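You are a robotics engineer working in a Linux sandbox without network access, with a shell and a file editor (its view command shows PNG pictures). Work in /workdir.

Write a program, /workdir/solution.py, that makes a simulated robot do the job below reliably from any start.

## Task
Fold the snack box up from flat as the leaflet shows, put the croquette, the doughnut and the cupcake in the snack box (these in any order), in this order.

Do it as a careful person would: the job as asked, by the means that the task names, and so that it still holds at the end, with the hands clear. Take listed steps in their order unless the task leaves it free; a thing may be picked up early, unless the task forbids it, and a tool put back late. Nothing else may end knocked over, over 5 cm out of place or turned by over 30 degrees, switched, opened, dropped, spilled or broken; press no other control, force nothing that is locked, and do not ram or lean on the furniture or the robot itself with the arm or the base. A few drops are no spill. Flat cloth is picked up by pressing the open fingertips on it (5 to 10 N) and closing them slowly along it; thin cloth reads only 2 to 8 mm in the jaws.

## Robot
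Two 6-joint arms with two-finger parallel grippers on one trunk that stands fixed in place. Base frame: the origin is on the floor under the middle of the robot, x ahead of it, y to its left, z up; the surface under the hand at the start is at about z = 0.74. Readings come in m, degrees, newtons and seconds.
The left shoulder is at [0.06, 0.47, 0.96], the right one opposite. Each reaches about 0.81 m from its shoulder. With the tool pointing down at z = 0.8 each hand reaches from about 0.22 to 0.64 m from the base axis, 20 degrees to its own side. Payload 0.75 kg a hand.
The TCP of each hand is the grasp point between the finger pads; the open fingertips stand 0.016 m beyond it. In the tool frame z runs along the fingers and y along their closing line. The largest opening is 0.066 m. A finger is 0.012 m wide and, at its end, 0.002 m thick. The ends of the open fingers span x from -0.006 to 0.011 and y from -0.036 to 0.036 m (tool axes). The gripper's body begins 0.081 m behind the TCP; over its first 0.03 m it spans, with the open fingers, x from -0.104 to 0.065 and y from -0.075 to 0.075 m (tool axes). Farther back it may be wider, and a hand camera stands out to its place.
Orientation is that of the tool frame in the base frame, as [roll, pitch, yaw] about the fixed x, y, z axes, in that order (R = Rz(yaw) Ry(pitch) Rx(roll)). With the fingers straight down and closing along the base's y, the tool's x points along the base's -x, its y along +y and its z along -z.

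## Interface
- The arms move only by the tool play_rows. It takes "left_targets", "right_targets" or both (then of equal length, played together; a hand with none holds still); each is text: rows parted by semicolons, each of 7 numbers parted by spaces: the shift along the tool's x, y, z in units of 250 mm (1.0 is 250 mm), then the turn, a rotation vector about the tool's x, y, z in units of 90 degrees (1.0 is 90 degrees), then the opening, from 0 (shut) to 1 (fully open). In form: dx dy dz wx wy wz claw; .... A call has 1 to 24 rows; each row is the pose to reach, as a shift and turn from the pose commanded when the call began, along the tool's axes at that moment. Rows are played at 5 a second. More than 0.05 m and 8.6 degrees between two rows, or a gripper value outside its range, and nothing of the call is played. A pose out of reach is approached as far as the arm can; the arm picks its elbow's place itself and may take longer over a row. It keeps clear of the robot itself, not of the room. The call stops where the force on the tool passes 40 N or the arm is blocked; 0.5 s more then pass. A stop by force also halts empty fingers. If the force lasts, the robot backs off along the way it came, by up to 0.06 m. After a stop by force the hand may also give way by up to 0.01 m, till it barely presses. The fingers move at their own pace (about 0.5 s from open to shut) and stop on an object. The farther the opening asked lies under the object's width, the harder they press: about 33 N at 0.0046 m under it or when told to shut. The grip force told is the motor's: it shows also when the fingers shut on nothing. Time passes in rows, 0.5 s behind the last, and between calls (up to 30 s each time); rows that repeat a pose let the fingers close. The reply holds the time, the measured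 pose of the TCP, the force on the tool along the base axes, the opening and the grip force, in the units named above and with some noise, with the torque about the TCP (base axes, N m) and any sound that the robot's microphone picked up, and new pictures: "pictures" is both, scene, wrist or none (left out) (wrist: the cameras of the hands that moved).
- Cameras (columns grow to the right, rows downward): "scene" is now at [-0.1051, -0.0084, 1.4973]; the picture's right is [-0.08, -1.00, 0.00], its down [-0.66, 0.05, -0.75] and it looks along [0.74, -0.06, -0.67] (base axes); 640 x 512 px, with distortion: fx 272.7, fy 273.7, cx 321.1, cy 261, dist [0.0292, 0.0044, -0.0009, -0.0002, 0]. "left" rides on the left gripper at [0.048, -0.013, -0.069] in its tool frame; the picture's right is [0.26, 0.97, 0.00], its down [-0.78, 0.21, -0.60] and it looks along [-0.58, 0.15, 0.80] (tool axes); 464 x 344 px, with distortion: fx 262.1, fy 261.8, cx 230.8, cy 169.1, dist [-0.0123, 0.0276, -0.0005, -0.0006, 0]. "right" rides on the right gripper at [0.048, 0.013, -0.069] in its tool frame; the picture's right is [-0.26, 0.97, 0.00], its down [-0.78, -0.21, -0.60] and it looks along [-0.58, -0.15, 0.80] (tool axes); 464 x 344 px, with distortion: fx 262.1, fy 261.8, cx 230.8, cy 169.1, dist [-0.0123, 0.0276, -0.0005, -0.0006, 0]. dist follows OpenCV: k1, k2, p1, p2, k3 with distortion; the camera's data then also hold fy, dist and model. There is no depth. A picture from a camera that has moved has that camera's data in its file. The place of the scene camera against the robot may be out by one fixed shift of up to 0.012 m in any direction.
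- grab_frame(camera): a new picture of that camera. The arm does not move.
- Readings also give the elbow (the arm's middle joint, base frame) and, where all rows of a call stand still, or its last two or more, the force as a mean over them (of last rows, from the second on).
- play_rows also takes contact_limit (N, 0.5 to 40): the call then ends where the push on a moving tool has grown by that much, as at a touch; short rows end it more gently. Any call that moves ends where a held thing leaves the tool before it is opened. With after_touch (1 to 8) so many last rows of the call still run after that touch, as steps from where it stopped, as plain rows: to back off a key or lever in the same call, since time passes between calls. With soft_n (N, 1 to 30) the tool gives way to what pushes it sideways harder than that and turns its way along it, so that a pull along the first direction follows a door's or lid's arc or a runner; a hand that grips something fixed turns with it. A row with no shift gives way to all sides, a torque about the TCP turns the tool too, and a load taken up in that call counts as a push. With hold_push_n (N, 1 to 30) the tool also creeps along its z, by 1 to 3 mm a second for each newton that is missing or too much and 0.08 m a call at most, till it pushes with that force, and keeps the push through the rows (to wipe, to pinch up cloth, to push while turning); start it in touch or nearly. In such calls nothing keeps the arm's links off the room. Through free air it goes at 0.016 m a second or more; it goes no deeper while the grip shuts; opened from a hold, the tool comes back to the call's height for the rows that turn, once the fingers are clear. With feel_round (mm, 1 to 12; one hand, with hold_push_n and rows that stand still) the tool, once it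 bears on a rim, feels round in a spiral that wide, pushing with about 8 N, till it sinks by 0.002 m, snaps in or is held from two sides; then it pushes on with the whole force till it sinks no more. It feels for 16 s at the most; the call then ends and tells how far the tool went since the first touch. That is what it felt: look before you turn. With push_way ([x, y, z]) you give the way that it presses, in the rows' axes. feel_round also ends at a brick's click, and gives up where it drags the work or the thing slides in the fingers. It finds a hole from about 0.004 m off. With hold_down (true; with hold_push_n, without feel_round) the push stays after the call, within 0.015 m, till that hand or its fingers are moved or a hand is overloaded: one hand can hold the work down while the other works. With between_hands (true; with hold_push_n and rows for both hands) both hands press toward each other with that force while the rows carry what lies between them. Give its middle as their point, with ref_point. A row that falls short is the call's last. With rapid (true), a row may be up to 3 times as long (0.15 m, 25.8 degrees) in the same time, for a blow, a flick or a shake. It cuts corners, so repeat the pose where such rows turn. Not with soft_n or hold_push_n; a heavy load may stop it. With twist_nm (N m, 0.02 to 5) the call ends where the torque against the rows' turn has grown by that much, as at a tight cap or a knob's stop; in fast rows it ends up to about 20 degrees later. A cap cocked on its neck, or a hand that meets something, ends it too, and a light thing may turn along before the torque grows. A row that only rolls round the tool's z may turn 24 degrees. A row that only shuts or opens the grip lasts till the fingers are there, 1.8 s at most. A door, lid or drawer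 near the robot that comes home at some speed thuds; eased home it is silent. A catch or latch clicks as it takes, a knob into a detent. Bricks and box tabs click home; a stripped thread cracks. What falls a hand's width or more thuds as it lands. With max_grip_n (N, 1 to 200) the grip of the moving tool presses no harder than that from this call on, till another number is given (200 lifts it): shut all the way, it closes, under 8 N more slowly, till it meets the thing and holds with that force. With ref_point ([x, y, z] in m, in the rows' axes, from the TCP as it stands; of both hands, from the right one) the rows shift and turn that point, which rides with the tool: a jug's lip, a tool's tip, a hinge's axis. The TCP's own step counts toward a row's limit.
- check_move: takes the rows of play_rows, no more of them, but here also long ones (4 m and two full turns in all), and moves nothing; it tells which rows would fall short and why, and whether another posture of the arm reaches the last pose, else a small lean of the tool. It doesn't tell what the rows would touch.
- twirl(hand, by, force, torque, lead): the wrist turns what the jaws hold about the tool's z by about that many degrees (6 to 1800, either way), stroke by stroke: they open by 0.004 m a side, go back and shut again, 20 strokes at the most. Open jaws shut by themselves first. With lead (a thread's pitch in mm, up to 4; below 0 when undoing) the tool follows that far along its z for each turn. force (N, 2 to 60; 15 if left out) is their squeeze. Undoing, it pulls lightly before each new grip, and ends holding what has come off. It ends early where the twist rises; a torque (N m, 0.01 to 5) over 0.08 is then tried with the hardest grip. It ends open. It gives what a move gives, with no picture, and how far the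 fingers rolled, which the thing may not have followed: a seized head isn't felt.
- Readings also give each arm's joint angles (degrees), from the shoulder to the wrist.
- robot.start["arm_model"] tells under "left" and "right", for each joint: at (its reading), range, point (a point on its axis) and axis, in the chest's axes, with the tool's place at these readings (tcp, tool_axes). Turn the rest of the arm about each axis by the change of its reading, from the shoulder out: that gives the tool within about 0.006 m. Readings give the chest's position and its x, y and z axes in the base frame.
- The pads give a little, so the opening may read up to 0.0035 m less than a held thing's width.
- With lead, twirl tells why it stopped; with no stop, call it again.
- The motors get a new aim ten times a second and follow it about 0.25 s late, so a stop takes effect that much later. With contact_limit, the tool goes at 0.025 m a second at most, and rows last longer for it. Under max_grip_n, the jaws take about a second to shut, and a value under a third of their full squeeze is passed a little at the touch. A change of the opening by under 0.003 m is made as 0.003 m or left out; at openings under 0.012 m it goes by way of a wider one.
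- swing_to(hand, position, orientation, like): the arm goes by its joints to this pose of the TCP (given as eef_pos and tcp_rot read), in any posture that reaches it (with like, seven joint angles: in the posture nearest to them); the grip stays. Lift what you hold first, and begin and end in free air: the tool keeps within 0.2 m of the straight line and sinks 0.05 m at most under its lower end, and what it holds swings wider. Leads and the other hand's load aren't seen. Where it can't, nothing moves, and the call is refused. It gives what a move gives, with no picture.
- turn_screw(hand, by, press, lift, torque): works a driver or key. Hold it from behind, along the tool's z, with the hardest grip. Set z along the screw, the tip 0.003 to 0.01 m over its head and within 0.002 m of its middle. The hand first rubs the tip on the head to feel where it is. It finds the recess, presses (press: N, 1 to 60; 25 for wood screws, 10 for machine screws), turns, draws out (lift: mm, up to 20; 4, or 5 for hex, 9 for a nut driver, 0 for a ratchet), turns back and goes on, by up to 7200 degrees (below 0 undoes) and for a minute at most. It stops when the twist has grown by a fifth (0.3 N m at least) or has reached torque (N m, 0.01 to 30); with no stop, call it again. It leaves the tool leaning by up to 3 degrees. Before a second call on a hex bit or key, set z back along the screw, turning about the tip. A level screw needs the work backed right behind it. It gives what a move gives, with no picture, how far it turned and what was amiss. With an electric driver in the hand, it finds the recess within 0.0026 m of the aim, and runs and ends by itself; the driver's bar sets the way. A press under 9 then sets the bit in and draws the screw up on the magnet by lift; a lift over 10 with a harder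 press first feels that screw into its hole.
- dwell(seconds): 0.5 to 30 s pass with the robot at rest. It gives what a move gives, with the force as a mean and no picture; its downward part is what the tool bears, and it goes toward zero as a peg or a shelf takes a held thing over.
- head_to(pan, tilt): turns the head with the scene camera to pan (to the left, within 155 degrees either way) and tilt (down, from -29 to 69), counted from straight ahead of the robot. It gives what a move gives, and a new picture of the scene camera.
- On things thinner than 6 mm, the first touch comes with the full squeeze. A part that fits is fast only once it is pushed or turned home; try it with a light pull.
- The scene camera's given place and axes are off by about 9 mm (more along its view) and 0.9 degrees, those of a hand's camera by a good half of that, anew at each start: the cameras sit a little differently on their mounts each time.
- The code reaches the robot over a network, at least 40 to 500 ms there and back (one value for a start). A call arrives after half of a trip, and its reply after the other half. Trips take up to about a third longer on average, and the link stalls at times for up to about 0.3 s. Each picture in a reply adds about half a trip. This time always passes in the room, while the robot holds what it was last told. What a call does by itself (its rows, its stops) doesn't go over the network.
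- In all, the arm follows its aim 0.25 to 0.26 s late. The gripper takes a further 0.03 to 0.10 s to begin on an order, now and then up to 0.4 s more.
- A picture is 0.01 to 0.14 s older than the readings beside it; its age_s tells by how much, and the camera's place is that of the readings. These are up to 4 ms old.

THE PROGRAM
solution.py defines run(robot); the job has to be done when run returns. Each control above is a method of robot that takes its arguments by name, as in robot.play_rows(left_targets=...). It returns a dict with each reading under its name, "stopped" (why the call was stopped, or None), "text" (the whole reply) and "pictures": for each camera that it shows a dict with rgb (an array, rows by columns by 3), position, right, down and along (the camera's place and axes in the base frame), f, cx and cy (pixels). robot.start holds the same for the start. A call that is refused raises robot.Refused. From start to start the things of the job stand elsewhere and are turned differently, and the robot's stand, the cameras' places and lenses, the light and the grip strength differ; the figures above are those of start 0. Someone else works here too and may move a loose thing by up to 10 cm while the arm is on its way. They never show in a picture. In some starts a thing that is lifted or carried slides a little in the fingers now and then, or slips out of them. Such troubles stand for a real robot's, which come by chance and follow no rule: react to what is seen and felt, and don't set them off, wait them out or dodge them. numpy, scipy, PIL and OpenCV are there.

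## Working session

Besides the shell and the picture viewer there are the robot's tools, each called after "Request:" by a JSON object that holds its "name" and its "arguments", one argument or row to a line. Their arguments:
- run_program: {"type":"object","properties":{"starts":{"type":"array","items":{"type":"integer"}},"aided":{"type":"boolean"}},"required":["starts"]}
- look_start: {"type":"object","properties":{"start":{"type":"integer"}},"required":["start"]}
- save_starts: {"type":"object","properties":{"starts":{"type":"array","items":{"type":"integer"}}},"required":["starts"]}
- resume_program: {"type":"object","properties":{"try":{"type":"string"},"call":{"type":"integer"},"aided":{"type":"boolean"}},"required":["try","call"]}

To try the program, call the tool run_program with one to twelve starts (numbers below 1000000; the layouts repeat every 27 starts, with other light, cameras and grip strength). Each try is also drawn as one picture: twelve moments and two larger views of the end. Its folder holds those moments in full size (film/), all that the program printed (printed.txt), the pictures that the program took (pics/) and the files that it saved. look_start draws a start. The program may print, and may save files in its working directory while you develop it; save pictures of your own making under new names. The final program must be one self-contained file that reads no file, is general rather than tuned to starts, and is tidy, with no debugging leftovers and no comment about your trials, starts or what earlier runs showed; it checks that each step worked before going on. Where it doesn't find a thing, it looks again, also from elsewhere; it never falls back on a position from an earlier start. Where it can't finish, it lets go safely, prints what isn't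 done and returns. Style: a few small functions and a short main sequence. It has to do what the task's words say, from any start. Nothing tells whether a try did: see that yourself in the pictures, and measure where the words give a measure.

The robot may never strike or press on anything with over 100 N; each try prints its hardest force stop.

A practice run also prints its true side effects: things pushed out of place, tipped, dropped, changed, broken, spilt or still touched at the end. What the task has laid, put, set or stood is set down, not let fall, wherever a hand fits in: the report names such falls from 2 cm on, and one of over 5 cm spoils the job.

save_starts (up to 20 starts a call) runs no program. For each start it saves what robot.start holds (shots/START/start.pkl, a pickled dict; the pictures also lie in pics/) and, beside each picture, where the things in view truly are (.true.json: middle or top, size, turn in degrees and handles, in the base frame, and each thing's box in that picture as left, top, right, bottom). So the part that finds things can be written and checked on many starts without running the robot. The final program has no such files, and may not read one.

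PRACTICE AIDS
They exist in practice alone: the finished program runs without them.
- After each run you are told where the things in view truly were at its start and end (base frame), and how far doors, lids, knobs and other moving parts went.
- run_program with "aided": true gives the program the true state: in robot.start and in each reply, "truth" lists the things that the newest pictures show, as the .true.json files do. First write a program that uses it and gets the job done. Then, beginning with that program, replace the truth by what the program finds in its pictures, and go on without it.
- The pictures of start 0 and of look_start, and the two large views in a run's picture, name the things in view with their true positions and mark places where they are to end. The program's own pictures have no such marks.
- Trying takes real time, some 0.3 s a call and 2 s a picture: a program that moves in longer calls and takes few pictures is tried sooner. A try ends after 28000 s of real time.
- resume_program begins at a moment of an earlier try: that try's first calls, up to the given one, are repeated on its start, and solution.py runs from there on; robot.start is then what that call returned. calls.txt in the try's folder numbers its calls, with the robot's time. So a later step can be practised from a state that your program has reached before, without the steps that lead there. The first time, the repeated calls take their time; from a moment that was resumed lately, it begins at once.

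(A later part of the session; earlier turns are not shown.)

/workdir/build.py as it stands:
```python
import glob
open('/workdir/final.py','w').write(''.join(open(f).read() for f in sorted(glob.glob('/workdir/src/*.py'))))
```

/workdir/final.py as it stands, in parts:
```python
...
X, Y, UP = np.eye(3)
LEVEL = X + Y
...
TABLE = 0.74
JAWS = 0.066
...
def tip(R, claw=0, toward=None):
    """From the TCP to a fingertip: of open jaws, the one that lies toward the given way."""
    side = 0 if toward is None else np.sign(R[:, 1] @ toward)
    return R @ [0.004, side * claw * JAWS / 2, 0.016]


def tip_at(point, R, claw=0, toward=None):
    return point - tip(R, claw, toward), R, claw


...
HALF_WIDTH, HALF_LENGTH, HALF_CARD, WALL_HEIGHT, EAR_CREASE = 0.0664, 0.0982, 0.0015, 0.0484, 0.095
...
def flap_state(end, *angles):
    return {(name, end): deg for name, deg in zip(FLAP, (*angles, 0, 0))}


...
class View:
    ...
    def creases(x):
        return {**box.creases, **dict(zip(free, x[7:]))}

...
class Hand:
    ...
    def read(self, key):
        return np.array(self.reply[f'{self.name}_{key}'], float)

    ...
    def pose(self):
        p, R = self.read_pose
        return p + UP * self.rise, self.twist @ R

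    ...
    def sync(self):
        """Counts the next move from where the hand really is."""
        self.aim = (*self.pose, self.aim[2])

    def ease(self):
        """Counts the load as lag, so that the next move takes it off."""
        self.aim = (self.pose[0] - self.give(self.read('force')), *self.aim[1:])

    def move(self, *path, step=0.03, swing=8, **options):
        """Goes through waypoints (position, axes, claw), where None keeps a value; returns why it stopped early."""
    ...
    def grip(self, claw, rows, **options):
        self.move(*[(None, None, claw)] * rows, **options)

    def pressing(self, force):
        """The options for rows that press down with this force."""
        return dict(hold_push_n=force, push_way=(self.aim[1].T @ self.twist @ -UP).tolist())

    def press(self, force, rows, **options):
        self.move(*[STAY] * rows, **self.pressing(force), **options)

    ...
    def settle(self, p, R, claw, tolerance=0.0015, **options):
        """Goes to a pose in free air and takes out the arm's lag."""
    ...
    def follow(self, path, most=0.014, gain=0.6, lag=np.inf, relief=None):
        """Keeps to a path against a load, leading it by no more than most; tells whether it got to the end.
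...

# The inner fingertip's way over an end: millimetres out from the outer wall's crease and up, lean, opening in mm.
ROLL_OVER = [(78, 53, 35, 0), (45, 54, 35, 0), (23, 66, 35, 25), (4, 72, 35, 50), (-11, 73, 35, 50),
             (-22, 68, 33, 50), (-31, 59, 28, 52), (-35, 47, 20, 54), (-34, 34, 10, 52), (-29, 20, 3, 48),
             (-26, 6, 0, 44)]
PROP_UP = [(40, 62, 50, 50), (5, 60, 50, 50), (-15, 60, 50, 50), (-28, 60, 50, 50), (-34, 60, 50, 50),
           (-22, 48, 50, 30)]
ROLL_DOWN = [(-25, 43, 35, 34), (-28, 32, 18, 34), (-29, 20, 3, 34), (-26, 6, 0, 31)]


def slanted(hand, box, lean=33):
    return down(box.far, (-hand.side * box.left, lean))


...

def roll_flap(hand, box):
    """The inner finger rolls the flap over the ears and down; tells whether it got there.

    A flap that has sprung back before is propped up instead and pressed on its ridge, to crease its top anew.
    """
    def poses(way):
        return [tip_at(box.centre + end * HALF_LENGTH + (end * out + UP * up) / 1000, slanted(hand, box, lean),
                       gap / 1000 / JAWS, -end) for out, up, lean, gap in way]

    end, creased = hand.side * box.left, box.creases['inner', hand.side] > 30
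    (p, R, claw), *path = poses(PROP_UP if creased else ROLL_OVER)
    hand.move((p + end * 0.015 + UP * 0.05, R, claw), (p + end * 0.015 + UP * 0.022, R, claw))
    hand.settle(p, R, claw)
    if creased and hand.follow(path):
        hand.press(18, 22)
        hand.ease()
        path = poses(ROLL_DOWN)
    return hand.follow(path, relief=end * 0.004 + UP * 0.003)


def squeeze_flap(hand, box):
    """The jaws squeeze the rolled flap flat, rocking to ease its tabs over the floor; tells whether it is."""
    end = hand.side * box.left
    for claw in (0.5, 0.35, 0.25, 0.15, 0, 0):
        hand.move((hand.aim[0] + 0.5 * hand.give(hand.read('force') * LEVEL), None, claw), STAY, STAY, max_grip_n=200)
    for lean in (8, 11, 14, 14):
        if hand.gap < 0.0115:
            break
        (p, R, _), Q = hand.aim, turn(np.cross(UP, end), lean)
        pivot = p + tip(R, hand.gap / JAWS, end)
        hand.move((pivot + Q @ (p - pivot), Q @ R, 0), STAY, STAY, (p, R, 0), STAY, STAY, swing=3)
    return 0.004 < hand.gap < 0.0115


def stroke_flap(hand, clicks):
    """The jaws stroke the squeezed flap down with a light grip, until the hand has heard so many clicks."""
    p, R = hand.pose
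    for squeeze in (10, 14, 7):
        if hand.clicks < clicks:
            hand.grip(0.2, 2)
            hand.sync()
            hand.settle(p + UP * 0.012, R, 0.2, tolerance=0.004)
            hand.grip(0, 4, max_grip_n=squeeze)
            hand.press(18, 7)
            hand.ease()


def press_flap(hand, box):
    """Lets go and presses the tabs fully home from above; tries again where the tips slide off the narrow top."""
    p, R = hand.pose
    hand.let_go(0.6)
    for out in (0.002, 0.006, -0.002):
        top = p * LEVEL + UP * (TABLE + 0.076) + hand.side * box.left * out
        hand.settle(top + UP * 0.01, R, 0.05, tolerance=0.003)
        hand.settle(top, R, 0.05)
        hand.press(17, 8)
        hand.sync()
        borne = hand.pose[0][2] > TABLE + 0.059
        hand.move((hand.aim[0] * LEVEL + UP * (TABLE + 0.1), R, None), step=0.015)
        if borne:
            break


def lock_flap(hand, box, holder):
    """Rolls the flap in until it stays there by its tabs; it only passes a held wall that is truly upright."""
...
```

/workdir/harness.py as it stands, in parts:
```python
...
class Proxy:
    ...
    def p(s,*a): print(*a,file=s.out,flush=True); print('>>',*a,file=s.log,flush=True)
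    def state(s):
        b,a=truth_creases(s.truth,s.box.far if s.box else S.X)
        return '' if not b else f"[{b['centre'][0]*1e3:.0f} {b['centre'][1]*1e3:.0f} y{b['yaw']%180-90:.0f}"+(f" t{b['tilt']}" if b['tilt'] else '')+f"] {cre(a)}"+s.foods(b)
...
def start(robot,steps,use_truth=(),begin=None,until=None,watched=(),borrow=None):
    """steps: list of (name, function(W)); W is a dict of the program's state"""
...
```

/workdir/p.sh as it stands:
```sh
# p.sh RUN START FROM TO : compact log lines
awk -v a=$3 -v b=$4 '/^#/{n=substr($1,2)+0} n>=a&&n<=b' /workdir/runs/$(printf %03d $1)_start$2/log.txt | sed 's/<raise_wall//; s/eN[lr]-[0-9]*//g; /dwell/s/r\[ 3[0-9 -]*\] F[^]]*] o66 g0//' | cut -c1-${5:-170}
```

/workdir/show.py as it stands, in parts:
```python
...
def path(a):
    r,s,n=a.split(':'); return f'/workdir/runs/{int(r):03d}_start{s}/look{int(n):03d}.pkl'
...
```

```bash
cd /workdir && ./p.sh 85 1002 0 999 120 | grep -v '^>>' | sed 's/eFr90 eNr90//'
```

```text
#290 876s r[397 -21 20] F[1 2 1] o13 g1 [394 81 y-1] F86 N86 or90 sr68 ir110  eNr90 
#291 877s settle:521 r[390 -22 25] F[ 3 6 -2] o13 g1 [394 81 y-1 t1] F86 N86 or90 sr67 ir111  eNr90 
#292 878s settle:526 r[393 -22 37] F[ 2 6 -3] o13 g2 [395 81 y0 t3] F88 N86 or90 sr66 ir111  eNr90 
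#293 879s settle:526 r[397 -22 42] F[ 2 6 -4] o13 g2 [395 81 y0 t3] F88 N86 or90 sr65 ir110  eNr90 
#294 881s r[397 -24 42] F[2 6 1] o10 g33 [394 79 y0 t3] F88 N86 or90 sr66 ir113  eNr90 
#295 882s r[399 -22 42] F[-6 -3 8] o11 g33 [397 81 y0 t2] F88 N86 or90 sr65 ir113  eNr90 
#296 884s r[399 -21 39] F[-11 -9 14] o9 g33 [397 81 y0] F87 N86 or90 sr66 ir114  eNr90 
#297 885s r[401 -20 38] F[-10 -10 15] o8 g33 [399 82 y1] F87 N86 or90 sr68 ir112  eNr90 
#298 887s r[402 -18 39] F[-11 -10 15] o8 g33 [399 82 y1] F87 N86 or90 sr69 ir111  eNr90 
#299 888s r[403 -17 39] F[-9 -8 13] o9 g33 [400 83 y1] F87 N86 or90 sr70 ir110  eNr90 
#300 889s r[404 -19 28] F[-3 -2 2] o13 g0 [400 83 y1] F86 N86 or90 sr70 ir109  eNr90 
#301 890s settle:521 r[394 -22 36] F[ 4 8 -3] o13 g2 [398 81 y1 t2] F87 N86 or90 sr68 ir111  eNr90 
#302 891s settle:526 r[396 -22 51] F[ 2 8 -3] o13 g1 [398 81 y1 t3] F88 N86 or89 sr63 ir107  eNr90 
#303 893s r[396 -23 51] F[3 9 0] o10 g33 [398 80 y1 t3] F88 N86 or90 sr65 ir114  eNr90 
#304 894s r[397 -22 49] F[-5 -3 7] o10 g33 [399 81 y1 t2] F88 N86 or90 sr65 ir115  eNr90 
#305 896s r[397 -21 47] F[-12 -10 15] o9 g34 [400 82 y1] F87 N86 or90 sr66 ir114  eNr90 
#306 897s r[397 -20 47] F[-11 -10 14] o8 g33 [400 82 y1] F86 N86 or90 sr72 ir108  eNr90 
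#307 899s r[398 -18 47] F[-11 -10 14] o8 g33 [401 83 y1] F86 N86 or90 sr75 ir106  eNr90 
#308 900s r[399 -17 47] F[-11 -10 15] o9 g33 [401 83 y1] F86 N86 or90 sr76 ir104  eNr90 
```

```bash
cd /workdir && python3 - <<'E'
s=open('src/e_ends.py').read()
a=s.index('ROLL_OVER = '); b=s.index("def slanted")
s=s[:a]+'''ROLL_OVER = [(78, 53, 35, 0), (45, 54, 35, 0), (23, 66, 35, 25), (4, 72, 35, 50), (-11, 73, 35, 50),
             (-22, 68, 33, 50), (-31, 59, 28, 52), (-35, 47, 20, 54), (-34, 34, 10, 52)]
ROLL_CREASED = [(20, 64, 32, 40), (17, 49, 32, 38), (2, 48, 32, 32), (-12, 46, 32, 28), (-20, 40, 28, 28),
                (-23, 30, 16, 32)]
ROLL_DOWN = [(-29, 20, 3, 48), (-26, 6, 0, 44)]


'''+s[b:]
a=s.index('def roll_flap'); b=s.index("def squeeze_flap")
s=s[:a]+'''def roll_flap(hand, box):
    """The inner finger rolls the flap over the ears and down; tells whether it got there."""
    end = hand.side * box.left
    way = (ROLL_CREASED if box.creases['inner', hand.side] > 30 else ROLL_OVER) + ROLL_DOWN
    (p, R, claw), *path = [tip_at(box.centre + end * HALF_LENGTH + (end * out + UP * up) / 1000,
                                  slanted(hand, box, lean), gap / 1000 / JAWS, -end) for out, up, lean, gap in way]
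    hand.move((p + end * 0.015 + UP * 0.05, R, claw), (p + end * 0.015 + UP * 0.022, R, claw))
    hand.settle(p, R, claw)
    return hand.follow(path, relief=end * 0.004 + UP * 0.003)


'''+s[b:]
a=s.index('def stroke_flap'); b=s.index("def press_flap")
s=s[:a]+'''def stroke_flap(hand, box, clicks):
    """The jaws take the squeezed flap higher up and draw its inner wall down, until so many clicks are heard.

    A light stroke mostly does; else a hard pinch near the top tilts inward, which lowers the inner finger.
    """
    spot = (hand.pose[0] + tip(hand.pose[1])) * LEVEL + UP * TABLE
    for up, squeeze, lean in (0.017, 10, 0), (0.038, 200, 10), (0.041, 200, 10):
        if hand.clicks < clicks:
            hand.grip(0.19, 2)
            hand.sync()
            hand.settle(*tip_at(spot + UP * up, slanted(hand, box, lean), 0.19), tolerance=0.003)
            hand.grip(0, 4, max_grip_n=squeeze)
            hand.press(15, 7)
            if lean:
                pivot = hand.aim[0] + tip(hand.aim[1])
                hand.move(*(tip_at(pivot, slanted(hand, box, deg)) for deg in (-10, -10, -10, 0)), swing=2,
                          **hand.pressing(15))
            hand.ease()


'''+s[b:]
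s=s.replace("stroke_flap(hand, clicks)","stroke_flap(hand, box, clicks)")
open('src/e_ends.py','w').write(s)
E
python3 build.py
cat > solution.py <<'E'
import sys; sys.path.insert(0,'/workdir')
import harness as H, final as S, numpy as np
from final import *
def a(W):
    hand,box,L=W['R'],W['box'],W['L']; P=W['robot']; P.box=box; P.p('start',P.state(),hand.pose[0],hand.gap)
    stroke_flap(hand,box,2); press_flap(hand,box)
def run(robot): H.start(robot,[('a',a)],begin='a',borrow='/workdir/runs/079_start1002/ck_289.pkl')
E
```

```text
(no output)
```

Request:
{"name": "resume_program", "arguments": {
  "try": "082_start1002",
  "call": 551,
  "aided": true
}}

```text
start 1002: the program ran to its end; ended at 907 s after 23 calls; force stops 0; side effects: snack box front is still touched; picture: runs/086_start1002/film.png
truly, at the start (base frame, m): snack box middle [0.355, 0.101, 0.741], turned 69.0 degrees; croquette middle [0.458, -0.357, 0.759], turned -43.0 degrees; snack box inside top [0.351, 0.103, 0.743], turned 69.0 degrees; doughnut middle [0.4, -0.419, 0.756], turned -43.0 degrees; cupcake middle [0.34, -0.483, 0.763], turned -43.0 degrees; snack box left wall top middle [0.301, -0.039, 0.741], turned to 0.0 degrees (shut 90.0, open 0.0); snack box left outer wall middle [0.311, -0.013, 0.741], turned to 0.0 degrees (shut 90.0, open 0.0); snack box left inner wall middle [0.292, -0.064, 0.741], turned to 0.0 degrees (shut 90.0, open 0.0); snack box left back ear middle [0.227, 0.017, 0.741], turned to 0.0 degrees (shut 90.0, open 0.0); snack box left front ear middle [0.394, -0.047, 0.741], turned to 0.0 degrees (shut 90.0, open 0.0); cake tray middle [0.4, -0.419, 0.746], turned -43.0 degrees; snack box back wall middle [0.27, 0.134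, 0.741], turned to 0.0 degrees (shut 90.0, open 0.0); snack box front wall middle [0.44, 0.069, 0.741], turned to 0.0 degrees (shut 90.0, open 0.0); snack box right outer wall middle [0.399, 0.216, 0.741], turned to 0.0 degrees (shut 90.0, open 0.0); snack box right back ear middle [0.316, 0.249, 0.741], turned to 0.0 degrees (shut 90.0, open 0.0); snack box right front ear middle [0.483, 0.186, 0.741], turned to 0.0 degrees (shut 90.0, open 0.0)
truly, at the end (base frame, m): snack box middle [0.403, 0.086, 0.742], turned 91.0 degrees; croquette middle [0.458, -0.357, 0.759], turned -43.0 degrees; snack box inside top [0.399, 0.086, 0.743], turned 91.0 degrees; doughnut middle [0.4, -0.419, 0.756], turned -43.0 degrees; cupcake middle [0.34, -0.483, 0.763], turned -43.0 degrees; snack box front wall middle [0.471, 0.087, 0.766], turned to 87.1 degrees (shut 90.0, open 0.0); snack box left wall top middle [0.404, -0.009, 0.791], turned to 78.2 degrees (shut 90.0, open 0.0); snack box left inner wall middle [0.404, -0.006, 0.768], turned to 100.7 degrees (shut 90.0, open 0.0); snack box left outer wall middle [0.404, -0.013, 0.766], turned to 89.5 degrees (shut 90.0, open 0.0); snack box left back ear middle [0.366, -0.01, 0.766], turned to 89.6 degrees (shut 90.0, open 0.0); snack box right front ear middle [0.469, 0.211, 0.764], turned to 0.2 degrees (shut 90.0, open 0.0); snack box right outer wall middle [0.401, 0.208, 0.742], turned to 0.8 degrees (shut 90.0, open 0.0); snack box back wall middle [0.335, 0.085, 0.766], turned to 87.9 degrees (shut 90.0, open 0.0); snack box right wall top middle [0.401, 0.236, 0.743], turned to 0.8 degrees (shut 90.0, open 0.0); snack box right inner wall middle [0.401, 0.263, 0.744], turned to 0.9 degrees (shut 90.0, open 0.0);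 snack box right back ear middle [0.332, 0.209, 0.765], turned to -4.6 degrees (shut 90.0, open 0.0)
truly, parts that move: snack box left wall top turns from 90 (shut) to 0 (open) degrees: 0 at the start, 0 to 79.4 on the way, 78.2 at the end; snack box left outer wall turns from 90 (shut) to 0 (open) degrees: 0 at the start, 0 to 90.7 on the way, 89.5 at the end; snack box left inner wall turns from 90 (shut) to 0 (open) degrees: 0 at the start, 0 to 119.3 on the way, 100.7 at the end; snack box left back ear turns from 90 (shut) to 0 (open) degrees: 0 at the start, 0 to 90.2 on the way, 89.6 at the end; snack box left front ear turns from 90 (shut) to 0 (open) degrees: 0 at the start, 0 to 0 on the way, 0 at the end; snack box back wall turns from 90 (shut) to 0 (open) degrees: 0 at the start, 0 to 87.9 on the way, 87.9 at the end; snack box front wall turns from 90 (shut) to 0 (open) degrees: 0 at the start, 0 to 90.8 on the way, 87.1 at the end; snack box right outer wall turns from 90 (shut) to 0 (open) degrees: 0 at the start, 0 to 0.8 on the way, 0.8 at the end
```

```bash
cd /workdir && ./p.sh 86 1002 0 999 140 | grep -v '^>>' | sed 's/eFr90 eNr90//; s/:[0-9]*//'
```

```text
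#290 876s stroke_flap r[397 -21 20] F[1 2 1] o13 g1 [394 81 y-1] F86 N86 or90 sr68 ir110  eNr90 
#291 877s settle<stroke_flap r[394 -22 32] F[-2 -2 -1] o13 g1 [394 81 y-1 t1] F87 N86 or90 sr66 ir112  eNr90 
#292 878s settle<stroke_flap r[396 -19 37] F[-4 -4 1] o13 g1 [394 81 y-1 t1] F87 N86 or90 sr66 ir109  eNr90 
#293 880s stroke_flap r[397 -20 37] F[-2 -2 1] o9 g13 [395 81 y-1 t1] F87 N86 or90 sr68 ir112  eNr90 
#294 882s stroke_flap r[398 -20 32] F[-6 -8 13] o9 g13 [395 82 y0] F86 N86 or90 sr68 ir112  eNr90 
#295 883s stroke_flap r[398 -20 32] F[-2 -3 -1] o13 g0 [395 82 y0] F86 N86 or90 sr68 ir109  eNr90 
#296 884s settle<stroke_flap r[393 -22 31] F[ 4 7 -3] o13 g1 [395 82 y0 t1] F86 N86 or90 sr68 ir110  eNr90 
#297 885s settle<stroke_flap r[395 -23 52] F[ 2 4 -3] o13 g1 [394 80 y0 t5] F90 N86 or89 sr62 ir108  eNr90 
#298 886s settle<stroke_flap r[396 -24 59] F[-1 1 -3] o12 g3 [395 80 y0 t5] F90 N86 or89 sr62 ir107  eNr90 
#299 887s settle<stroke_flap r[398 -23 59] F[-2 1 -1] o12 g3 [395 80 y0 t5] F91 N86 or89 sr62 ir107  eNr90 
#300 889s stroke_flap r[399 -23 59] F[ 0 1 -1] o10 g33 [395 80 y0 t5] F91 N86 or90 sr62 ir118  eNr90 
#301 891s stroke_flap r[401 -19 53] F[-9 -7 13] o10 g33 [400 84 y0 t1] F90 N86 or90 sr60 ir119  eNr90 
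#302 895s stroke_flap r[404 -16 51] F[-5 -4 16] o9 g30 [403 86 y1] F87 N88 or90 sr79 ir101  eNr90 heard: click, click
#303 898s let_go<press_flap r[396 -27 114] F[ 1 0 -2] o40 g0 [403 86 y1] F87 N88 or90 sr78 ir101  eNr90 
#304 899s settle<press_flap r[404 -14 107] F[-1 -2 -1] o3 g0 [403 86 y1] F87 N88 or90 sr78 ir101  eNr90 
#305 900s settle<press_flap r[403 -15 92] F[-1 -1 1] o3 g0 [403 86 y1] F87 N88 or90 sr78 ir101  eNr90 
#306 901s settle<press_flap r[404 -16 90] F[0 0 1] o3 g0 [403 86 y1] F87 N88 or90 sr78 ir101  eNr90 
#307 901s settle<press_flap r[404 -17 80] F[0 0 1] o3 g0 [403 86 y1] F87 N88 or90 sr78 ir101  eNr90 
#308 902s settle<press_flap r[403 -21 74] F[-3 -5 0] o3 g0 [403 86 y1] F87 N88 or90 sr78 ir101  eNr90 
#309 903s settle<press_flap r[403 -20 74] F[-3 -4 -1] o3 g0 [403 86 y1] F87 N88 or90 sr78 ir101  eNr90 
#310 904s settle<press_flap r[405 -19 77] F[-2 -3 -1] o3 g0 [403 86 y1] F87 N88 or90 sr78 ir101  eNr90 
#311 906s press_flap r[409 -13 68] F[-6 -7 20] o4 g4 [403 86 y1] F87 N88 or91 sr79 ir101  eNr90 
#312 907s press_flap r[407 -17 80] F[-3 -5 1] o3 g0 [403 86 y1] F87 N88 or90 sr78 ir101  eNr90 
```

```bash
cd /workdir; python3 - <<'E'
s=open('src/e_ends.py').read()
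a=s.index("# The inner fingertip's way"); b=s.index("def slanted")
s=s[:a]+'''# The inner fingertip's way over an end: millimetres out from the outer wall's crease and up, lean, opening in mm.
# A flap that has sprung back is creased already, and the outer finger has to stand it up first.
ROLL_STRAIGHT = [(78, 53, 35, 0), (45, 54, 35, 0), (23, 66, 35, 25), (4, 72, 35, 50), (-11, 73, 35, 50),
                 (-22, 68, 33, 50), (-31, 59, 28, 52), (-35, 47, 20, 54), (-34, 34, 10, 52), (-29, 20, 3, 48),
                 (-26, 6, 0, 44)]
ROLL_CREASED = [(25, 59, 33, 50), (-5, 58, 33, 50), (-25, 61, 33, 50), (-40, 64, 33, 50), (-46, 64, 33, 50),
                (-43, 50, 18, 40), (-40, 36, 5, 35), (-38, 22, 0, 33), (-34, 8, 0, 30)]


'''+s[b:]
s=s.replace("way = (ROLL_CREASED if box.creases['inner', hand.side] > 30 else ROLL_OVER) + ROLL_DOWN","way = ROLL_CREASED if box.creases['inner', hand.side] > 30 else ROLL_STRAIGHT")
open('src/e_ends.py','w').write(s)
E
python3 build.py
cat > solution.py <<'E'
import sys; sys.path.insert(0,'/workdir')
import harness as H, final as S, numpy as np
from final import *
def a(W):
    hand,box,holder=W['R'],W['box'],W['L']; P=W['robot']; P.box=box; P.p('start',P.state())
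    box.creases.update(flap_state(-1,52,55,50)); box.creases['wall',1]=88; box.creases['wall',-1]=85
    lock_flap(hand,box,holder)
def run(robot): H.start(robot,[('a',a)],begin='a',borrow='/workdir/runs/079_start1002/ck_289.pkl')
E
cp solution.py dev_retry.py
```

```text
(no output)
```

Request:
{"name": "resume_program", "arguments": {
  "try": "082_start1002",
  "call": 586,
  "aided": true
}}

```text
start 1002: the program ran to its end; ended at 1320 s after 252 calls; force stops 0; side effects: snack box front is still touched; picture: runs/087_start1002/film.png
truly, at the start (base frame, m): snack box middle [0.355, 0.101, 0.741], turned 69.0 degrees; croquette middle [0.458, -0.357, 0.759], turned -43.0 degrees; snack box inside top [0.351, 0.103, 0.743], turned 69.0 degrees; doughnut middle [0.4, -0.419, 0.756], turned -43.0 degrees; cupcake middle [0.34, -0.483, 0.763], turned -43.0 degrees; snack box left wall top middle [0.301, -0.039, 0.741], turned to 0.0 degrees (shut 90.0, open 0.0); snack box left outer wall middle [0.311, -0.013, 0.741], turned to 0.0 degrees (shut 90.0, open 0.0); snack box left inner wall middle [0.292, -0.064, 0.741], turned to 0.0 degrees (shut 90.0, open 0.0); snack box left back ear middle [0.227, 0.017, 0.741], turned to 0.0 degrees (shut 90.0, open 0.0); snack box left front ear middle [0.394, -0.047, 0.741], turned to 0.0 degrees (shut 90.0, open 0.0); cake tray middle [0.4, -0.419, 0.746], turned -43.0 degrees; snack box back wall middle [0.27, 0.134, 0.741], turned to 0.0 degrees (shut 90.0, open 0.0); snack box front wall middle [0.44, 0.069, 0.741], turned to 0.0 degrees (shut 90.0, open 0.0); snack box right outer wall middle [0.399, 0.216, 0.741], turned to 0.0 degrees (shut 90.0, open 0.0); snack box right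 back ear middle [0.316, 0.249, 0.741], turned to 0.0 degrees (shut 90.0, open 0.0); snack box right front ear middle [0.483, 0.186, 0.741], turned to 0.0 degrees (shut 90.0, open 0.0)
truly, at the end (base frame, m): snack box middle [0.404, 0.074, 0.751], turned 90.0 degrees; croquette middle [0.458, -0.357, 0.759], turned -43.0 degrees; snack box inside top [0.4, 0.074, 0.752], turned 90.0 degrees; doughnut middle [0.4, -0.419, 0.756], turned -43.0 degrees; cupcake middle [0.34, -0.483, 0.763], turned -43.0 degrees; snack box front wall middle [0.473, 0.075, 0.775], turned to 85.3 degrees (shut 90.0, open 0.0); snack box right front ear middle [0.474, 0.199, 0.764], turned to 0.3 degrees (shut 90.0, open 0.0); snack box left front ear middle [0.443, -0.023, 0.783], turned to 81.6 degrees (shut 90.0, open 0.0); snack box right outer wall middle [0.405, 0.196, 0.742], turned to 2.3 degrees (shut 90.0, open 0.0); snack box back wall middle [0.335, 0.076, 0.774], turned to 83.3 degrees (shut 90.0, open 0.0); snack box left inner wall middle [0.403, -0.043, 0.815], turned to 77.8 degrees (shut 90.0, open 0.0); snack box right wall top middle [0.406, 0.224, 0.742], turned to 1.6 degrees (shut 90.0, open 0.0); snack box left back ear middle [0.363, -0.022, 0.784], turned to 82.0 degrees (shut 90.0, open 0.0); snack box left outer wall middle [0.403, -0.04, 0.776], turned to 43.1 degrees (shut 90.0, open 0.0); snack box left wall top middle [0.403, -0.058, 0.796], turned to 11.1 degrees (shut 90.0, open 0.0); snack box right inner wall middle [0.406, 0.251, 0.742], turned to 1.4 degrees (shut 90.0, open 0.0)
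truly, parts that move: snack box left wall top turns from 90 (shut) to 0 (open) degrees: 0 at the start, -10.6 to 74.8 on the way, 11.1 at the end; snack box left outer wall turns from 90 (shut) to 0 (open) degrees: 0 at the start, 0 to 91 on the way, 43.1 at the end; snack box left inner wall turns from 90 (shut) to 0 (open) degrees: 0 at the start, 0 to 128.3 on the way, 77.8 at the end; snack box left back ear turns from 90 (shut) to 0 (open) degrees: 0 at the start, 0 to 97.7 on the way, 82 at the end; snack box left front ear turns from 90 (shut) to 0 (open) degrees: 0 at the start, 0 to 100.1 on the way, 81.6 at the end; snack box back wall turns from 90 (shut) to 0 (open) degrees: 0 at the start, 0 to 92 on the way, 83.3 at the end; snack box front wall turns from 90 (shut) to 0 (open) degrees: 0 at the start, 0 to 92 on the way, 85.3 at the end; snack box right outer wall turns from 90 (shut) to 0 (open) degrees: 0 at the start, 0 to 2.6 on the way, 2.3 at the end
```

```bash
cd /workdir && ./p.sh 87 1002 303 360 150 | grep -v 'settle' | sed 's/<lock_flap//; s/:[0-9]*//; s/eFr90//; s/eNr90//; s/ F\[[^]]*\]//'; tail -2 runs/087*/out.txt
```

```text
#307 954s follow<roll_flap r[411 -52 55] o50 g0 [399 83 y0] F86 N85 or51 sr45 ir76 eFr84 eNr83 
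#308 956s follow<roll_flap r[410 -31 57] o50 g1 [399 83 y0] F86 N85 or52 sr45 ir76 eFr84 eNr83 
#309 957s follow<roll_flap r[411 -16 62] o50 g1 [399 83 y0] F86 N84 or75 sr44 ir74 eFr88 eNr87 
#310 958s follow<roll_flap r[411 -10 63] o50 g1 [399 83 y0] F86 N83 or87 sr44 ir74 eFr89 eNr89 
#311 960s follow<roll_flap r[410 -8 56] o40 g2 [399 84 y0] F86 N83 or90 sr44 ir74   
#312 963s follow<roll_flap r[410 -5 48] o33 g1 [400 87 y-1] F86 N83 or88 sr50 ir82 eFr89 eNr89 
#313 964s follow<roll_flap r[411 -3 39] o33 g2 [400 87 y-1] F86 N83 or90 sr55 ir86   
#314 966s follow<roll_flap r[410 -5 23] o29 g3 [400 87 y-1] F86 N83 or89 sr59 ir94 eFr89 eNr89 
#315 967s squeeze_flap r[410 -4 20] o32 g0 [400 87 y-1] F86 N83 or87 sr55 ir92 eFr89 eNr89 
#316 969s squeeze_flap r[410 -7 20] o25 g9 [400 87 y-1] F86 N83 or88 sr49 ir108 eFr89 eNr89 
#317 970s squeeze_flap r[410 -7 19] o22 g31 [400 87 y-1] F86 N83 or90 sr37 ir122   
#318 972s squeeze_flap r[410 -8 19] o21 g29 [400 87 y-1] F86 N84 or90 sr34 ir126   
#319 973s squeeze_flap r[410 -8 20] o21 g28 [400 87 y-1] F86 N84 or90 sr34 ir126   
#320 974s squeeze_flap r[410 -8 19] o21 g28 [400 87 y-1] F86 N84 or90 sr33 ir127   
#321 976s squeeze_flap r[408 -11 21] o21 g33 [398 84 y-1 t2] F87 N84 or90 sr33 ir127   
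#322 980s squeeze_flap r[408 -13 21] o21 g33 [397 83 y0 t2] F87 N84 or90 sr33 ir128   
#323 983s squeeze_flap r[408 -12 21] o21 g33 [397 83 y0 t1] F87 N84 or90 sr32 ir128   
#324 986s squeeze_flap r[408 -13 21] o20 g33 [397 83 y0 t1] F87 N85 or90 sr32 ir128   
#325 989s let_go r[404 -16 62] o41 g9 [390 74 y-1 t11] F92 N85 ol2 or79 sr28 ir100 eFr89 eNr88 
#326 991s view<look r[338 -77 158] o66 g0 [390 80 y-1] F85 N85 or52 sr35 ir78 eFr84 eNr83 
#327 992s view<look r[337 -77 158] o66 g0 [390 80 y-1] F85 N85 or52 sr35 ir78 eFr84 eNr83 
>>  look#327 d[ 4 -7] y-0 dz1 w[-1.2 -0.4] q0.98 F83/85
#328 994s steady l[455 97 24] o2 g33 [390 80 y-1] F82 N85 or52 sr35 ir78 eFr81 eNr83 
#329 996s steady l[455 97 24] o2 g33 [390 80 y-1] F82 N85 or52 sr35 ir78 eFr81 eNr83 
#330 997s view<look r[332 -81 159] o66 g0 [390 80 y-1] F82 N85 or52 sr35 ir78 eFr81 eNr83 
#331 998s view<look r[332 -82 159] o66 g0 [390 80 y-1] F82 N85 or52 sr35 ir78 eFr81 eNr83 
>>  look#331 d[ 3 -7] y0 dz0 w[-0.9 -0.1] q0.99 F81/82 or51/52
#332 1001s nudge_near_wall r[293 2 158] o0 g26 [390 80 y-1] F82 N85 or52 sr35 ir78 eFr81 eNr83 
#337 1008s follow<nudge_near_wall r[306 5 46] o0 g26 [391 80 y-1] F82 N85 or52 sr35 ir78 eFr81 eNr83 
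#338 1009s follow<nudge_near_wall r[314 9 46] o0 g25 [391 80 y-1] F82 N92 or51 sr35 ir78 eFr81 eNr89 
#339 1010s follow<nudge_near_wall r[314 10 46] o0 g26 [391 80 y-1] F82 N92 or51 sr35 ir78 eFr81 eNr89 
#340 1012s nudge_near_wall r[288 2 109] o0 g26 [391 80 y-1] F82 N85 or51 sr35 ir78 eFr81 eNr83 
#341 1014s roll_flap r[393 -90 83] o50 g0 [391 80 y-1] F82 N85 or51 sr35 ir78 eFr81 eNr83 
#346 1020s follow<roll_flap r[396 -53 55] o50 g0 [392 80 y-1] F82 N84 or52 sr39 ir78 eFr81 eNr83 
#347 1021s follow<roll_flap r[396 -33 59] o50 g0 [392 80 y-1] F82 N84 or54 sr39 ir78 eFr82 eNr83 
#348 1023s follow<roll_flap r[398 -16 62] o50 g1 [392 80 y-1] F82 N83 or80 sr39 ir78 eFr88 eNr88 
#349 1024s follow<roll_flap r[398 -12 62] o50 g1 [392 80 y-1] F82 N83 or89 sr39 ir78 eFr89 eNr89 
#350 1026s follow<roll_flap r[398 -10 56] o40 g2 [392 81 y-1 t1] F82 N83 or90 sr39 ir78   
#351 1028s follow<roll_flap r[400 -8 52] o34 g2 [394 84 y-2] F82 N83 or88 sr47 ir80  eNr89 stopped in row 5 (right hand): the held
#352 1029s follow<roll_flap r[400 -5 51] o35 g4 [394 85 y-2] F82 N83 or91 sr46 ir78 eFr94 eNr94 
#353 1031s follow<roll_flap r[401 -5 48] o33 g3 [394 85 y-2] F82 N83 or91 sr50 ir81 eFr94 eNr95 
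#354 1033s follow<roll_flap r[402 -6 32] o31 g3 [395 86 y-2] F82 N83 or91 sr56 ir93 eFr92 eNr92 
#355 1034s squeeze_flap r[399 -6 25] o31 g0 [395 86 y-2] F82 N83 or88 sr55 ir95 eFr89 eNr89 
#356 1036s squeeze_flap r[399 -9 25] o22 g3 [395 87 y-2] F82 N83 or89 sr56 ir106 eFr89 eNr89 
#357 1037s squeeze_flap r[400 -10 22] o16 g2 [397 89 y-3] F83 N83 or90 sr59 ir112   stopped in row 2 (right hand): th
#358 1038s squeeze_flap r[399 -11 23] o15 g1 [397 89 y-2] F83 N83 or90 sr60 ir112   
#359 1039s squeeze_flap r[400 -12 22] o9 g8 [397 89 y-3 t1] F83 N84 or90 sr64 ir116   
#360 1040s squeeze_flap r[401 -12 23] o8 g34 [398 90 y-2 t1] F83 N84 or90 sr65 ir115   
      scene y3.3 q0.84
FAILED a an end wall does not lock [404 74 y0 t4] F85 N83 ol2 or43 sl2 sr11 ir78 eFr82 eNr82
```

```bash
cd /workdir && ./p.sh 87 1002 361 470 150 | grep 'stroke_flap\|press_flap\|held\|o8 ' | grep -v 'settle\|g[0-3] ' | sed 's/<lock_flap//; s/:[0-9]*//; s/eFr90//; s/eNr90//'
```

```text
#361 1042s squeeze_flap r[401 -12 22] F[2 0 4] o8 g33 [398 90 y-2 t1] F83 N84 or90 sr65 ir115   
#365 1047s stroke_flap r[399 -14 34] F[2 4 0] o9 g17 [398 88 y-2 t2] F84 N84 or90 sr66 ir114   
#366 1049s stroke_flap r[400 -13 31] F[ -9 -13 17] o9 g17 [399 88 y-2] F84 N84 or90 sr65 ir114   
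#372 1057s stroke_flap r[404 -17 56] F[ 2 2 -9] o11 g29 [399 86 y-1 t12] F92 N84 ol2 or90 sr65 ir113   
#373 1059s stroke_flap r[408 -11 51] F[-11 -13 13] o12 g32 [404 92 y-1 t8] F91 N84 ol2 or90 sr61 ir116   
#374 1062s stroke_flap r[411 -3 41] F[ -8 -12 14] o8 g22 [409 97 y0] F84 N84 or90 sr64 ir116   right hand out of reach, appro
#380 1069s stroke_flap r[401 -17 54] F[ 1 1 -2] o11 g33 [401 86 y0 t10] F92 N84 or90 sr66 ir113   
#381 1071s stroke_flap r[405 -12 49] F[-10 -12 14] o12 g33 [406 91 y0 t7] F91 N84 or90 sr62 ir115   
#382 1074s stroke_flap r[408 -5 40] F[-11 -14 14] o8 g26 [410 96 y0] F84 N84 or90 sr65 ir115   right hand out of reach, appro
#426 1146s squeeze_flap r[412 -8 23] F[6 7 1] o8 g32 [404 95 y-2] F90 N84 or90 sr68 ir112   
#427 1148s squeeze_flap r[412 -9 24] F[-5 -9 0] o8 g32 [403 93 y-1 t1] F90 N84 or90 sr69 ir111   
#432 1154s stroke_flap r[411 -11 31] F[5 6 1] o9 g14 [403 91 y-1 t1] F90 N84 or90 sr68 ir112   
#433 1156s stroke_flap r[414 -9 28] F[-11 -15 15] o9 g15 [404 93 y-1] F89 N84 or90 sr68 ir112   
#439 1165s stroke_flap r[402 -23 25] F[ 0 -2 0] o10 g33 [394 80 y-1 t3] F90 N84 or90 sr72 ir108   
#440 1167s stroke_flap r[402 -21 21] F[ -6 -10 16] o9 g33 [396 82 y-2 t2] F90 N84 or90 sr72 ir108   
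#441 1169s stroke_flap r[407 -15 21] F[-6 -9 14] o9 g33 [400 86 y-1 t1] F90 N84 or90 sr75 ir106   right hand out of reach, ap
#447 1177s stroke_flap r[413 -15 55] F[ -2 -4 -11] o14 g33 [402 85 y-1 t8] F92 N84 ol2 or90 sr73 ir106   
#448 1179s stroke_flap r[419 -10 40] F[ -8 -12 0] o10 g33 [409 95 y-1 t6] F92 N84 or90 sr73 ir108   
#449 1182s stroke_flap r[427 0 34] F[ -7 -12 9] o8 g31 [417 103 y0 t3] F90 N84 or90 sr73 ir107   right hand out of reach, app
#450 1184s let_go<press_flap r[413 -17 73] F[ 5 4 -12] o41 g9 [394 72 y-1 t10] F92 N84 ol2 or74 sl4 sr25 il2 ir97 eFr89 eNr87 
#459 1194s press_flap r[427 4 48] F[ 1 -9 3] o38 g31 [407 95 y0 t5] F92 N85 ol2 or79 sr-2 ir122 eFr89 eNr88 
#460 1196s press_flap r[425 -1 77] F[ 5 -4 -4] o38 g30 [404 87 y0 t11] F92 N85 ol2 or75 sl4 sr-2 il2 ir122 eFr89 eNr87 
#469 1205s press_flap r[428 2 64] F[-1 -5 -3] o37 g29 [410 92 y0 t7] F92 N85 ol2 or74 sl3 sr-2 ir122 eFr89 eNr87 
#470 1206s press_flap r[429 -6 81] F[ 2 -3 -7] o38 g30 [413 87 y0 t14] F92 N85 ol3 or71 sl7 sr-4 il3 ir124 eFr89 eNr87 
```

Request:
{"name": "resume_program", "arguments": {
  "try": "078_start1002",
  "call": 385,
  "aided": true
}}

```text
start 1002: the program ran to its end; ended at 690 s after 58 calls; force stops 0; side effects: snack box front is still touched; picture: runs/088_start1002/film.png
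truly, at the start (base frame, m): snack box middle [0.355, 0.101, 0.741], turned 69.0 degrees; croquette middle [0.458, -0.357, 0.759], turned -43.0 degrees; snack box inside top [0.351, 0.103, 0.743], turned 69.0 degrees; doughnut middle [0.4, -0.419, 0.756], turned -43.0 degrees; cupcake middle [0.34, -0.483, 0.763], turned -43.0 degrees; snack box left wall top middle [0.301, -0.039, 0.741], turned to 0.0 degrees (shut 90.0, open 0.0); snack box left outer wall middle [0.311, -0.013, 0.741], turned to 0.0 degrees (shut 90.0, open 0.0); snack box left inner wall middle [0.292, -0.064, 0.741], turned to 0.0 degrees (shut 90.0, open 0.0); snack box left back ear middle [0.227, 0.017, 0.741], turned to 0.0 degrees (shut 90.0, open 0.0); snack box left front ear middle [0.394, -0.047, 0.741], turned to 0.0 degrees (shut 90.0, open 0.0); cake tray middle [0.4, -0.419, 0.746], turned -43.0 degrees; snack box back wall middle [0.27, 0.134, 0.741], turned to 0.0 degrees (shut 90.0, open 0.0); snack box front wall middle [0.44, 0.069, 0.741], turned to 0.0 degrees (shut 90.0, open 0.0); snack box right outer wall middle [0.399, 0.216, 0.741], turned to 0.0 degrees (shut 90.0, open 0.0); snack box right back ear middle [0.316, 0.249, 0.741], turned to 0.0 degrees (shut 90.0, open 0.0); snack box right front ear middle [0.483, 0.186, 0.741], turned to 0.0 degrees (shut 90.0, open 0.0)
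truly, at the end (base frame, m): snack box middle [0.394, 0.08, 0.742], turned 90.0 degrees; croquette middle [0.458, -0.357, 0.759], turned -43.0 degrees; snack box inside top [0.39, 0.08, 0.743], turned 90.0 degrees; doughnut middle [0.4, -0.419, 0.756], turned -43.0 degrees; cupcake middle [0.34, -0.483, 0.763], turned -43.0 degrees; snack box front wall middle [0.462, 0.081, 0.766], turned to 87.0 degrees (shut 90.0, open 0.0); snack box right front ear middle [0.461, 0.205, 0.764], turned to 0.2 degrees (shut 90.0, open 0.0); snack box left back ear middle [0.357, -0.015, 0.766], turned to 89.5 degrees (shut 90.0, open 0.0); snack box left wall top middle [0.395, -0.015, 0.79], turned to 89.6 degrees (shut 90.0, open 0.0); snack box left front ear middle [0.433, -0.015, 0.766], turned to 89.5 degrees (shut 90.0, open 0.0); snack box left outer wall middle [0.395, -0.018, 0.766], turned to 89.4 degrees (shut 90.0, open 0.0); snack box right outer wall middle [0.393, 0.203, 0.742], turned to 1.0 degrees (shut 90.0, open 0.0); snack box left inner wall middle [0.395, -0.011, 0.766], turned to 89.5 degrees (shut 90.0, open 0.0); snack box back wall middle [0.327, 0.08, 0.767], turned to 87.9 degrees (shut 90.0, open 0.0); snack box right wall top middle [0.393, 0.23, 0.743], turned to 1.0 degrees (shut 90.0, open 0.0); snack box right inner wall middle [0.393, 0.257, 0.744], turned to 1.1 degrees (shut 90.0, open 0.0)
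truly, parts that move: snack box left wall top turns from 90 (shut) to 0 (open) degrees: 0 at the start, 0 to 90.8 on the way, 89.6 at the end; snack box left outer wall turns from 90 (shut) to 0 (open) degrees: 0 at the start, 0 to 90.7 on the way, 89.4 at the end; snack box left inner wall turns from 90 (shut) to 0 (open) degrees: 0 at the start, 0 to 103.3 on the way, 89.5 at the end; snack box left back ear turns from 90 (shut) to 0 (open) degrees: 0 at the start, 0 to 90.3 on the way, 89.5 at the end; snack box left front ear turns from 90 (shut) to 0 (open) degrees: 0 at the start, 0 to 90.2 on the way, 89.5 at the end; snack box back wall turns from 90 (shut) to 0 (open) degrees: 0 at the start, 0 to 92 on the way, 87.9 at the end; snack box front wall turns from 90 (shut) to 0 (open) degrees: 0 at the start, 0 to 91.6 on the way, 87 at the end; snack box right outer wall turns from 90 (shut) to 0 (open) degrees: 0 at the start, 0 to 1.2 on the way, 1 at the end
```

```bash
cd /workdir && ./p.sh 88 1002 306 350 150 | grep -v 'settle' | sed 's/<lock_flap//; s/:[0-9]*//; s/eFr90//; s/eNr90//; s/ F\[[^]]*\]//'; tail -2 runs/088*/out.txt
```

```text
#306 633s follow<roll_flap r[398 -52 56] o50 g0 [396 82 y0] F86 N85 or51 sr54 ir64 eFr84 eNr83 
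#307 635s follow<roll_flap r[399 -30 59] o50 g0 [396 82 y0] F86 N84 or54 sr54 ir64 eFr85 eNr83 
#308 636s follow<roll_flap r[401 -17 61] o50 g0 [396 82 y0] F86 N83 or76 sr54 ir63 eFr88 eNr87 
#309 638s follow<roll_flap r[401 -11 62] o50 g0 [396 82 y0] F86 N83 or85 sr54 ir63 eFr89 eNr89 
#310 639s follow<roll_flap r[402 -8 56] o40 g2 [396 83 y0 t1] F87 N83 or90 sr54 ir63   
#311 641s follow<roll_flap r[405 -7 50] o34 g4 [396 84 y0] F86 N83 or90 sr59 ir68   
#312 642s follow<roll_flap r[408 -6 40] o34 g5 [396 84 y-1] F86 N84 or90 sr66 ir74   
#313 644s follow<roll_flap r[408 -8 28] o29 g0 [396 85 y-1] F86 N84 or88 sr73 ir83 eFr89 eNr89 stopped in row 4 (right hand): the held 
#314 645s follow<roll_flap r[408 -7 27] o30 g5 [397 85 y-1] F86 N84 or90 sr71 ir82   
#315 647s squeeze_flap r[407 -5 26] o33 g2 [397 85 y-1] F86 N84 or88 sr69 ir79 eFr89 eNr89 
#316 648s squeeze_flap r[410 -9 22] o22 g2 [398 87 y-1] F86 N84 or88 sr74 ir90 eFr89 eNr89 
#317 649s squeeze_flap r[412 -10 26] o17 g2 [399 88 y-1 t1] F87 N84 or89 sr71 ir103   
#318 651s squeeze_flap r[412 -13 24] o10 g1 [400 89 y-1] F86 N84 or90 sr76 ir103   stopped in row 3 (right hand): t
#319 652s squeeze_flap r[412 -13 24] o10 g1 [400 89 y-1] F86 N84 or90 sr76 ir103   
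#320 653s squeeze_flap r[412 -13 23] o8 g33 [400 89 y-1] F86 N84 or90 sr77 ir103   
#321 654s squeeze_flap r[412 -13 23] o8 g32 [400 89 y-1] F86 N84 or90 sr77 ir103   
#322 656s stroke_flap r[412 -13 24] o12 g0 [399 89 y-1] F86 N84 or90 sr78 ir101   
#325 660s stroke_flap r[411 -14 34] o9 g18 [399 88 y-1] F86 N84 or90 sr79 ir102   
#326 662s stroke_flap r[413 -12 33] o9 g19 [400 89 y-1] F86 N84 or90 sr79 ir102   
#327 664s stroke_flap r[412 -13 33] o13 g0 [400 89 y-1] F86 N84 or90 sr80 ir99   
#333 670s stroke_flap r[416 -18 54] o10 g33 [396 86 y-1 t1] F87 N87 or90 sr82 ir99   
#334 672s stroke_flap r[417 -16 53] o10 g33 [398 87 y-1] F87 N88 or90 sr81 ir99   
#335 675s stroke_flap r[419 -12 53] o9 g33 [399 88 y-1] F87 N88 or90 sr82 ir99   right hand out of reach, approac
#336 677s let_go<press_flap r[413 -14 103] o39 g0 [399 88 y-1 t1] F87 N88 or89 sr81 ir98   right hand out of reach, approache
#344 686s press_flap r[422 -10 68] o2 g0 [399 88 y0] F87 N88 or91 sr91 ir90   
#345 687s press_flap r[420 -14 72] o2 g0 [399 88 y0] F87 N88 or89 sr90 ir90   
#346 689s view<look r[327 -82 105] o66 g0 [394 80 y0] F87 N88 or89 sr90 ir90   
#347 690s view<look r[324 -84 103] o66 g0 [394 80 y0] F87 N88 or89 sr90 ir90   
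>>  look#347 d[ 5 -6] y-0 dz-1 w[-1.1 -0.9] q0.80 
>> == a #347 690s [394 80 y0] F87 N88 or89 sr90 ir90  
 ! #336 677s let_go:549<press_flap r[413 -14 103] F[ 2 2 -2] o39 g0 [399 88 y-1 t1] F87 N88 or89 sr81 ir98 eFr90 eNr90 right hand out of reach, approached as far as the arm can: row 8 (row 8: joint 2 at its end (1 is at the shoul
== a #347 690s [394 80 y0] F87 N88 or89 sr90 ir90 eFr90 eNr90
```

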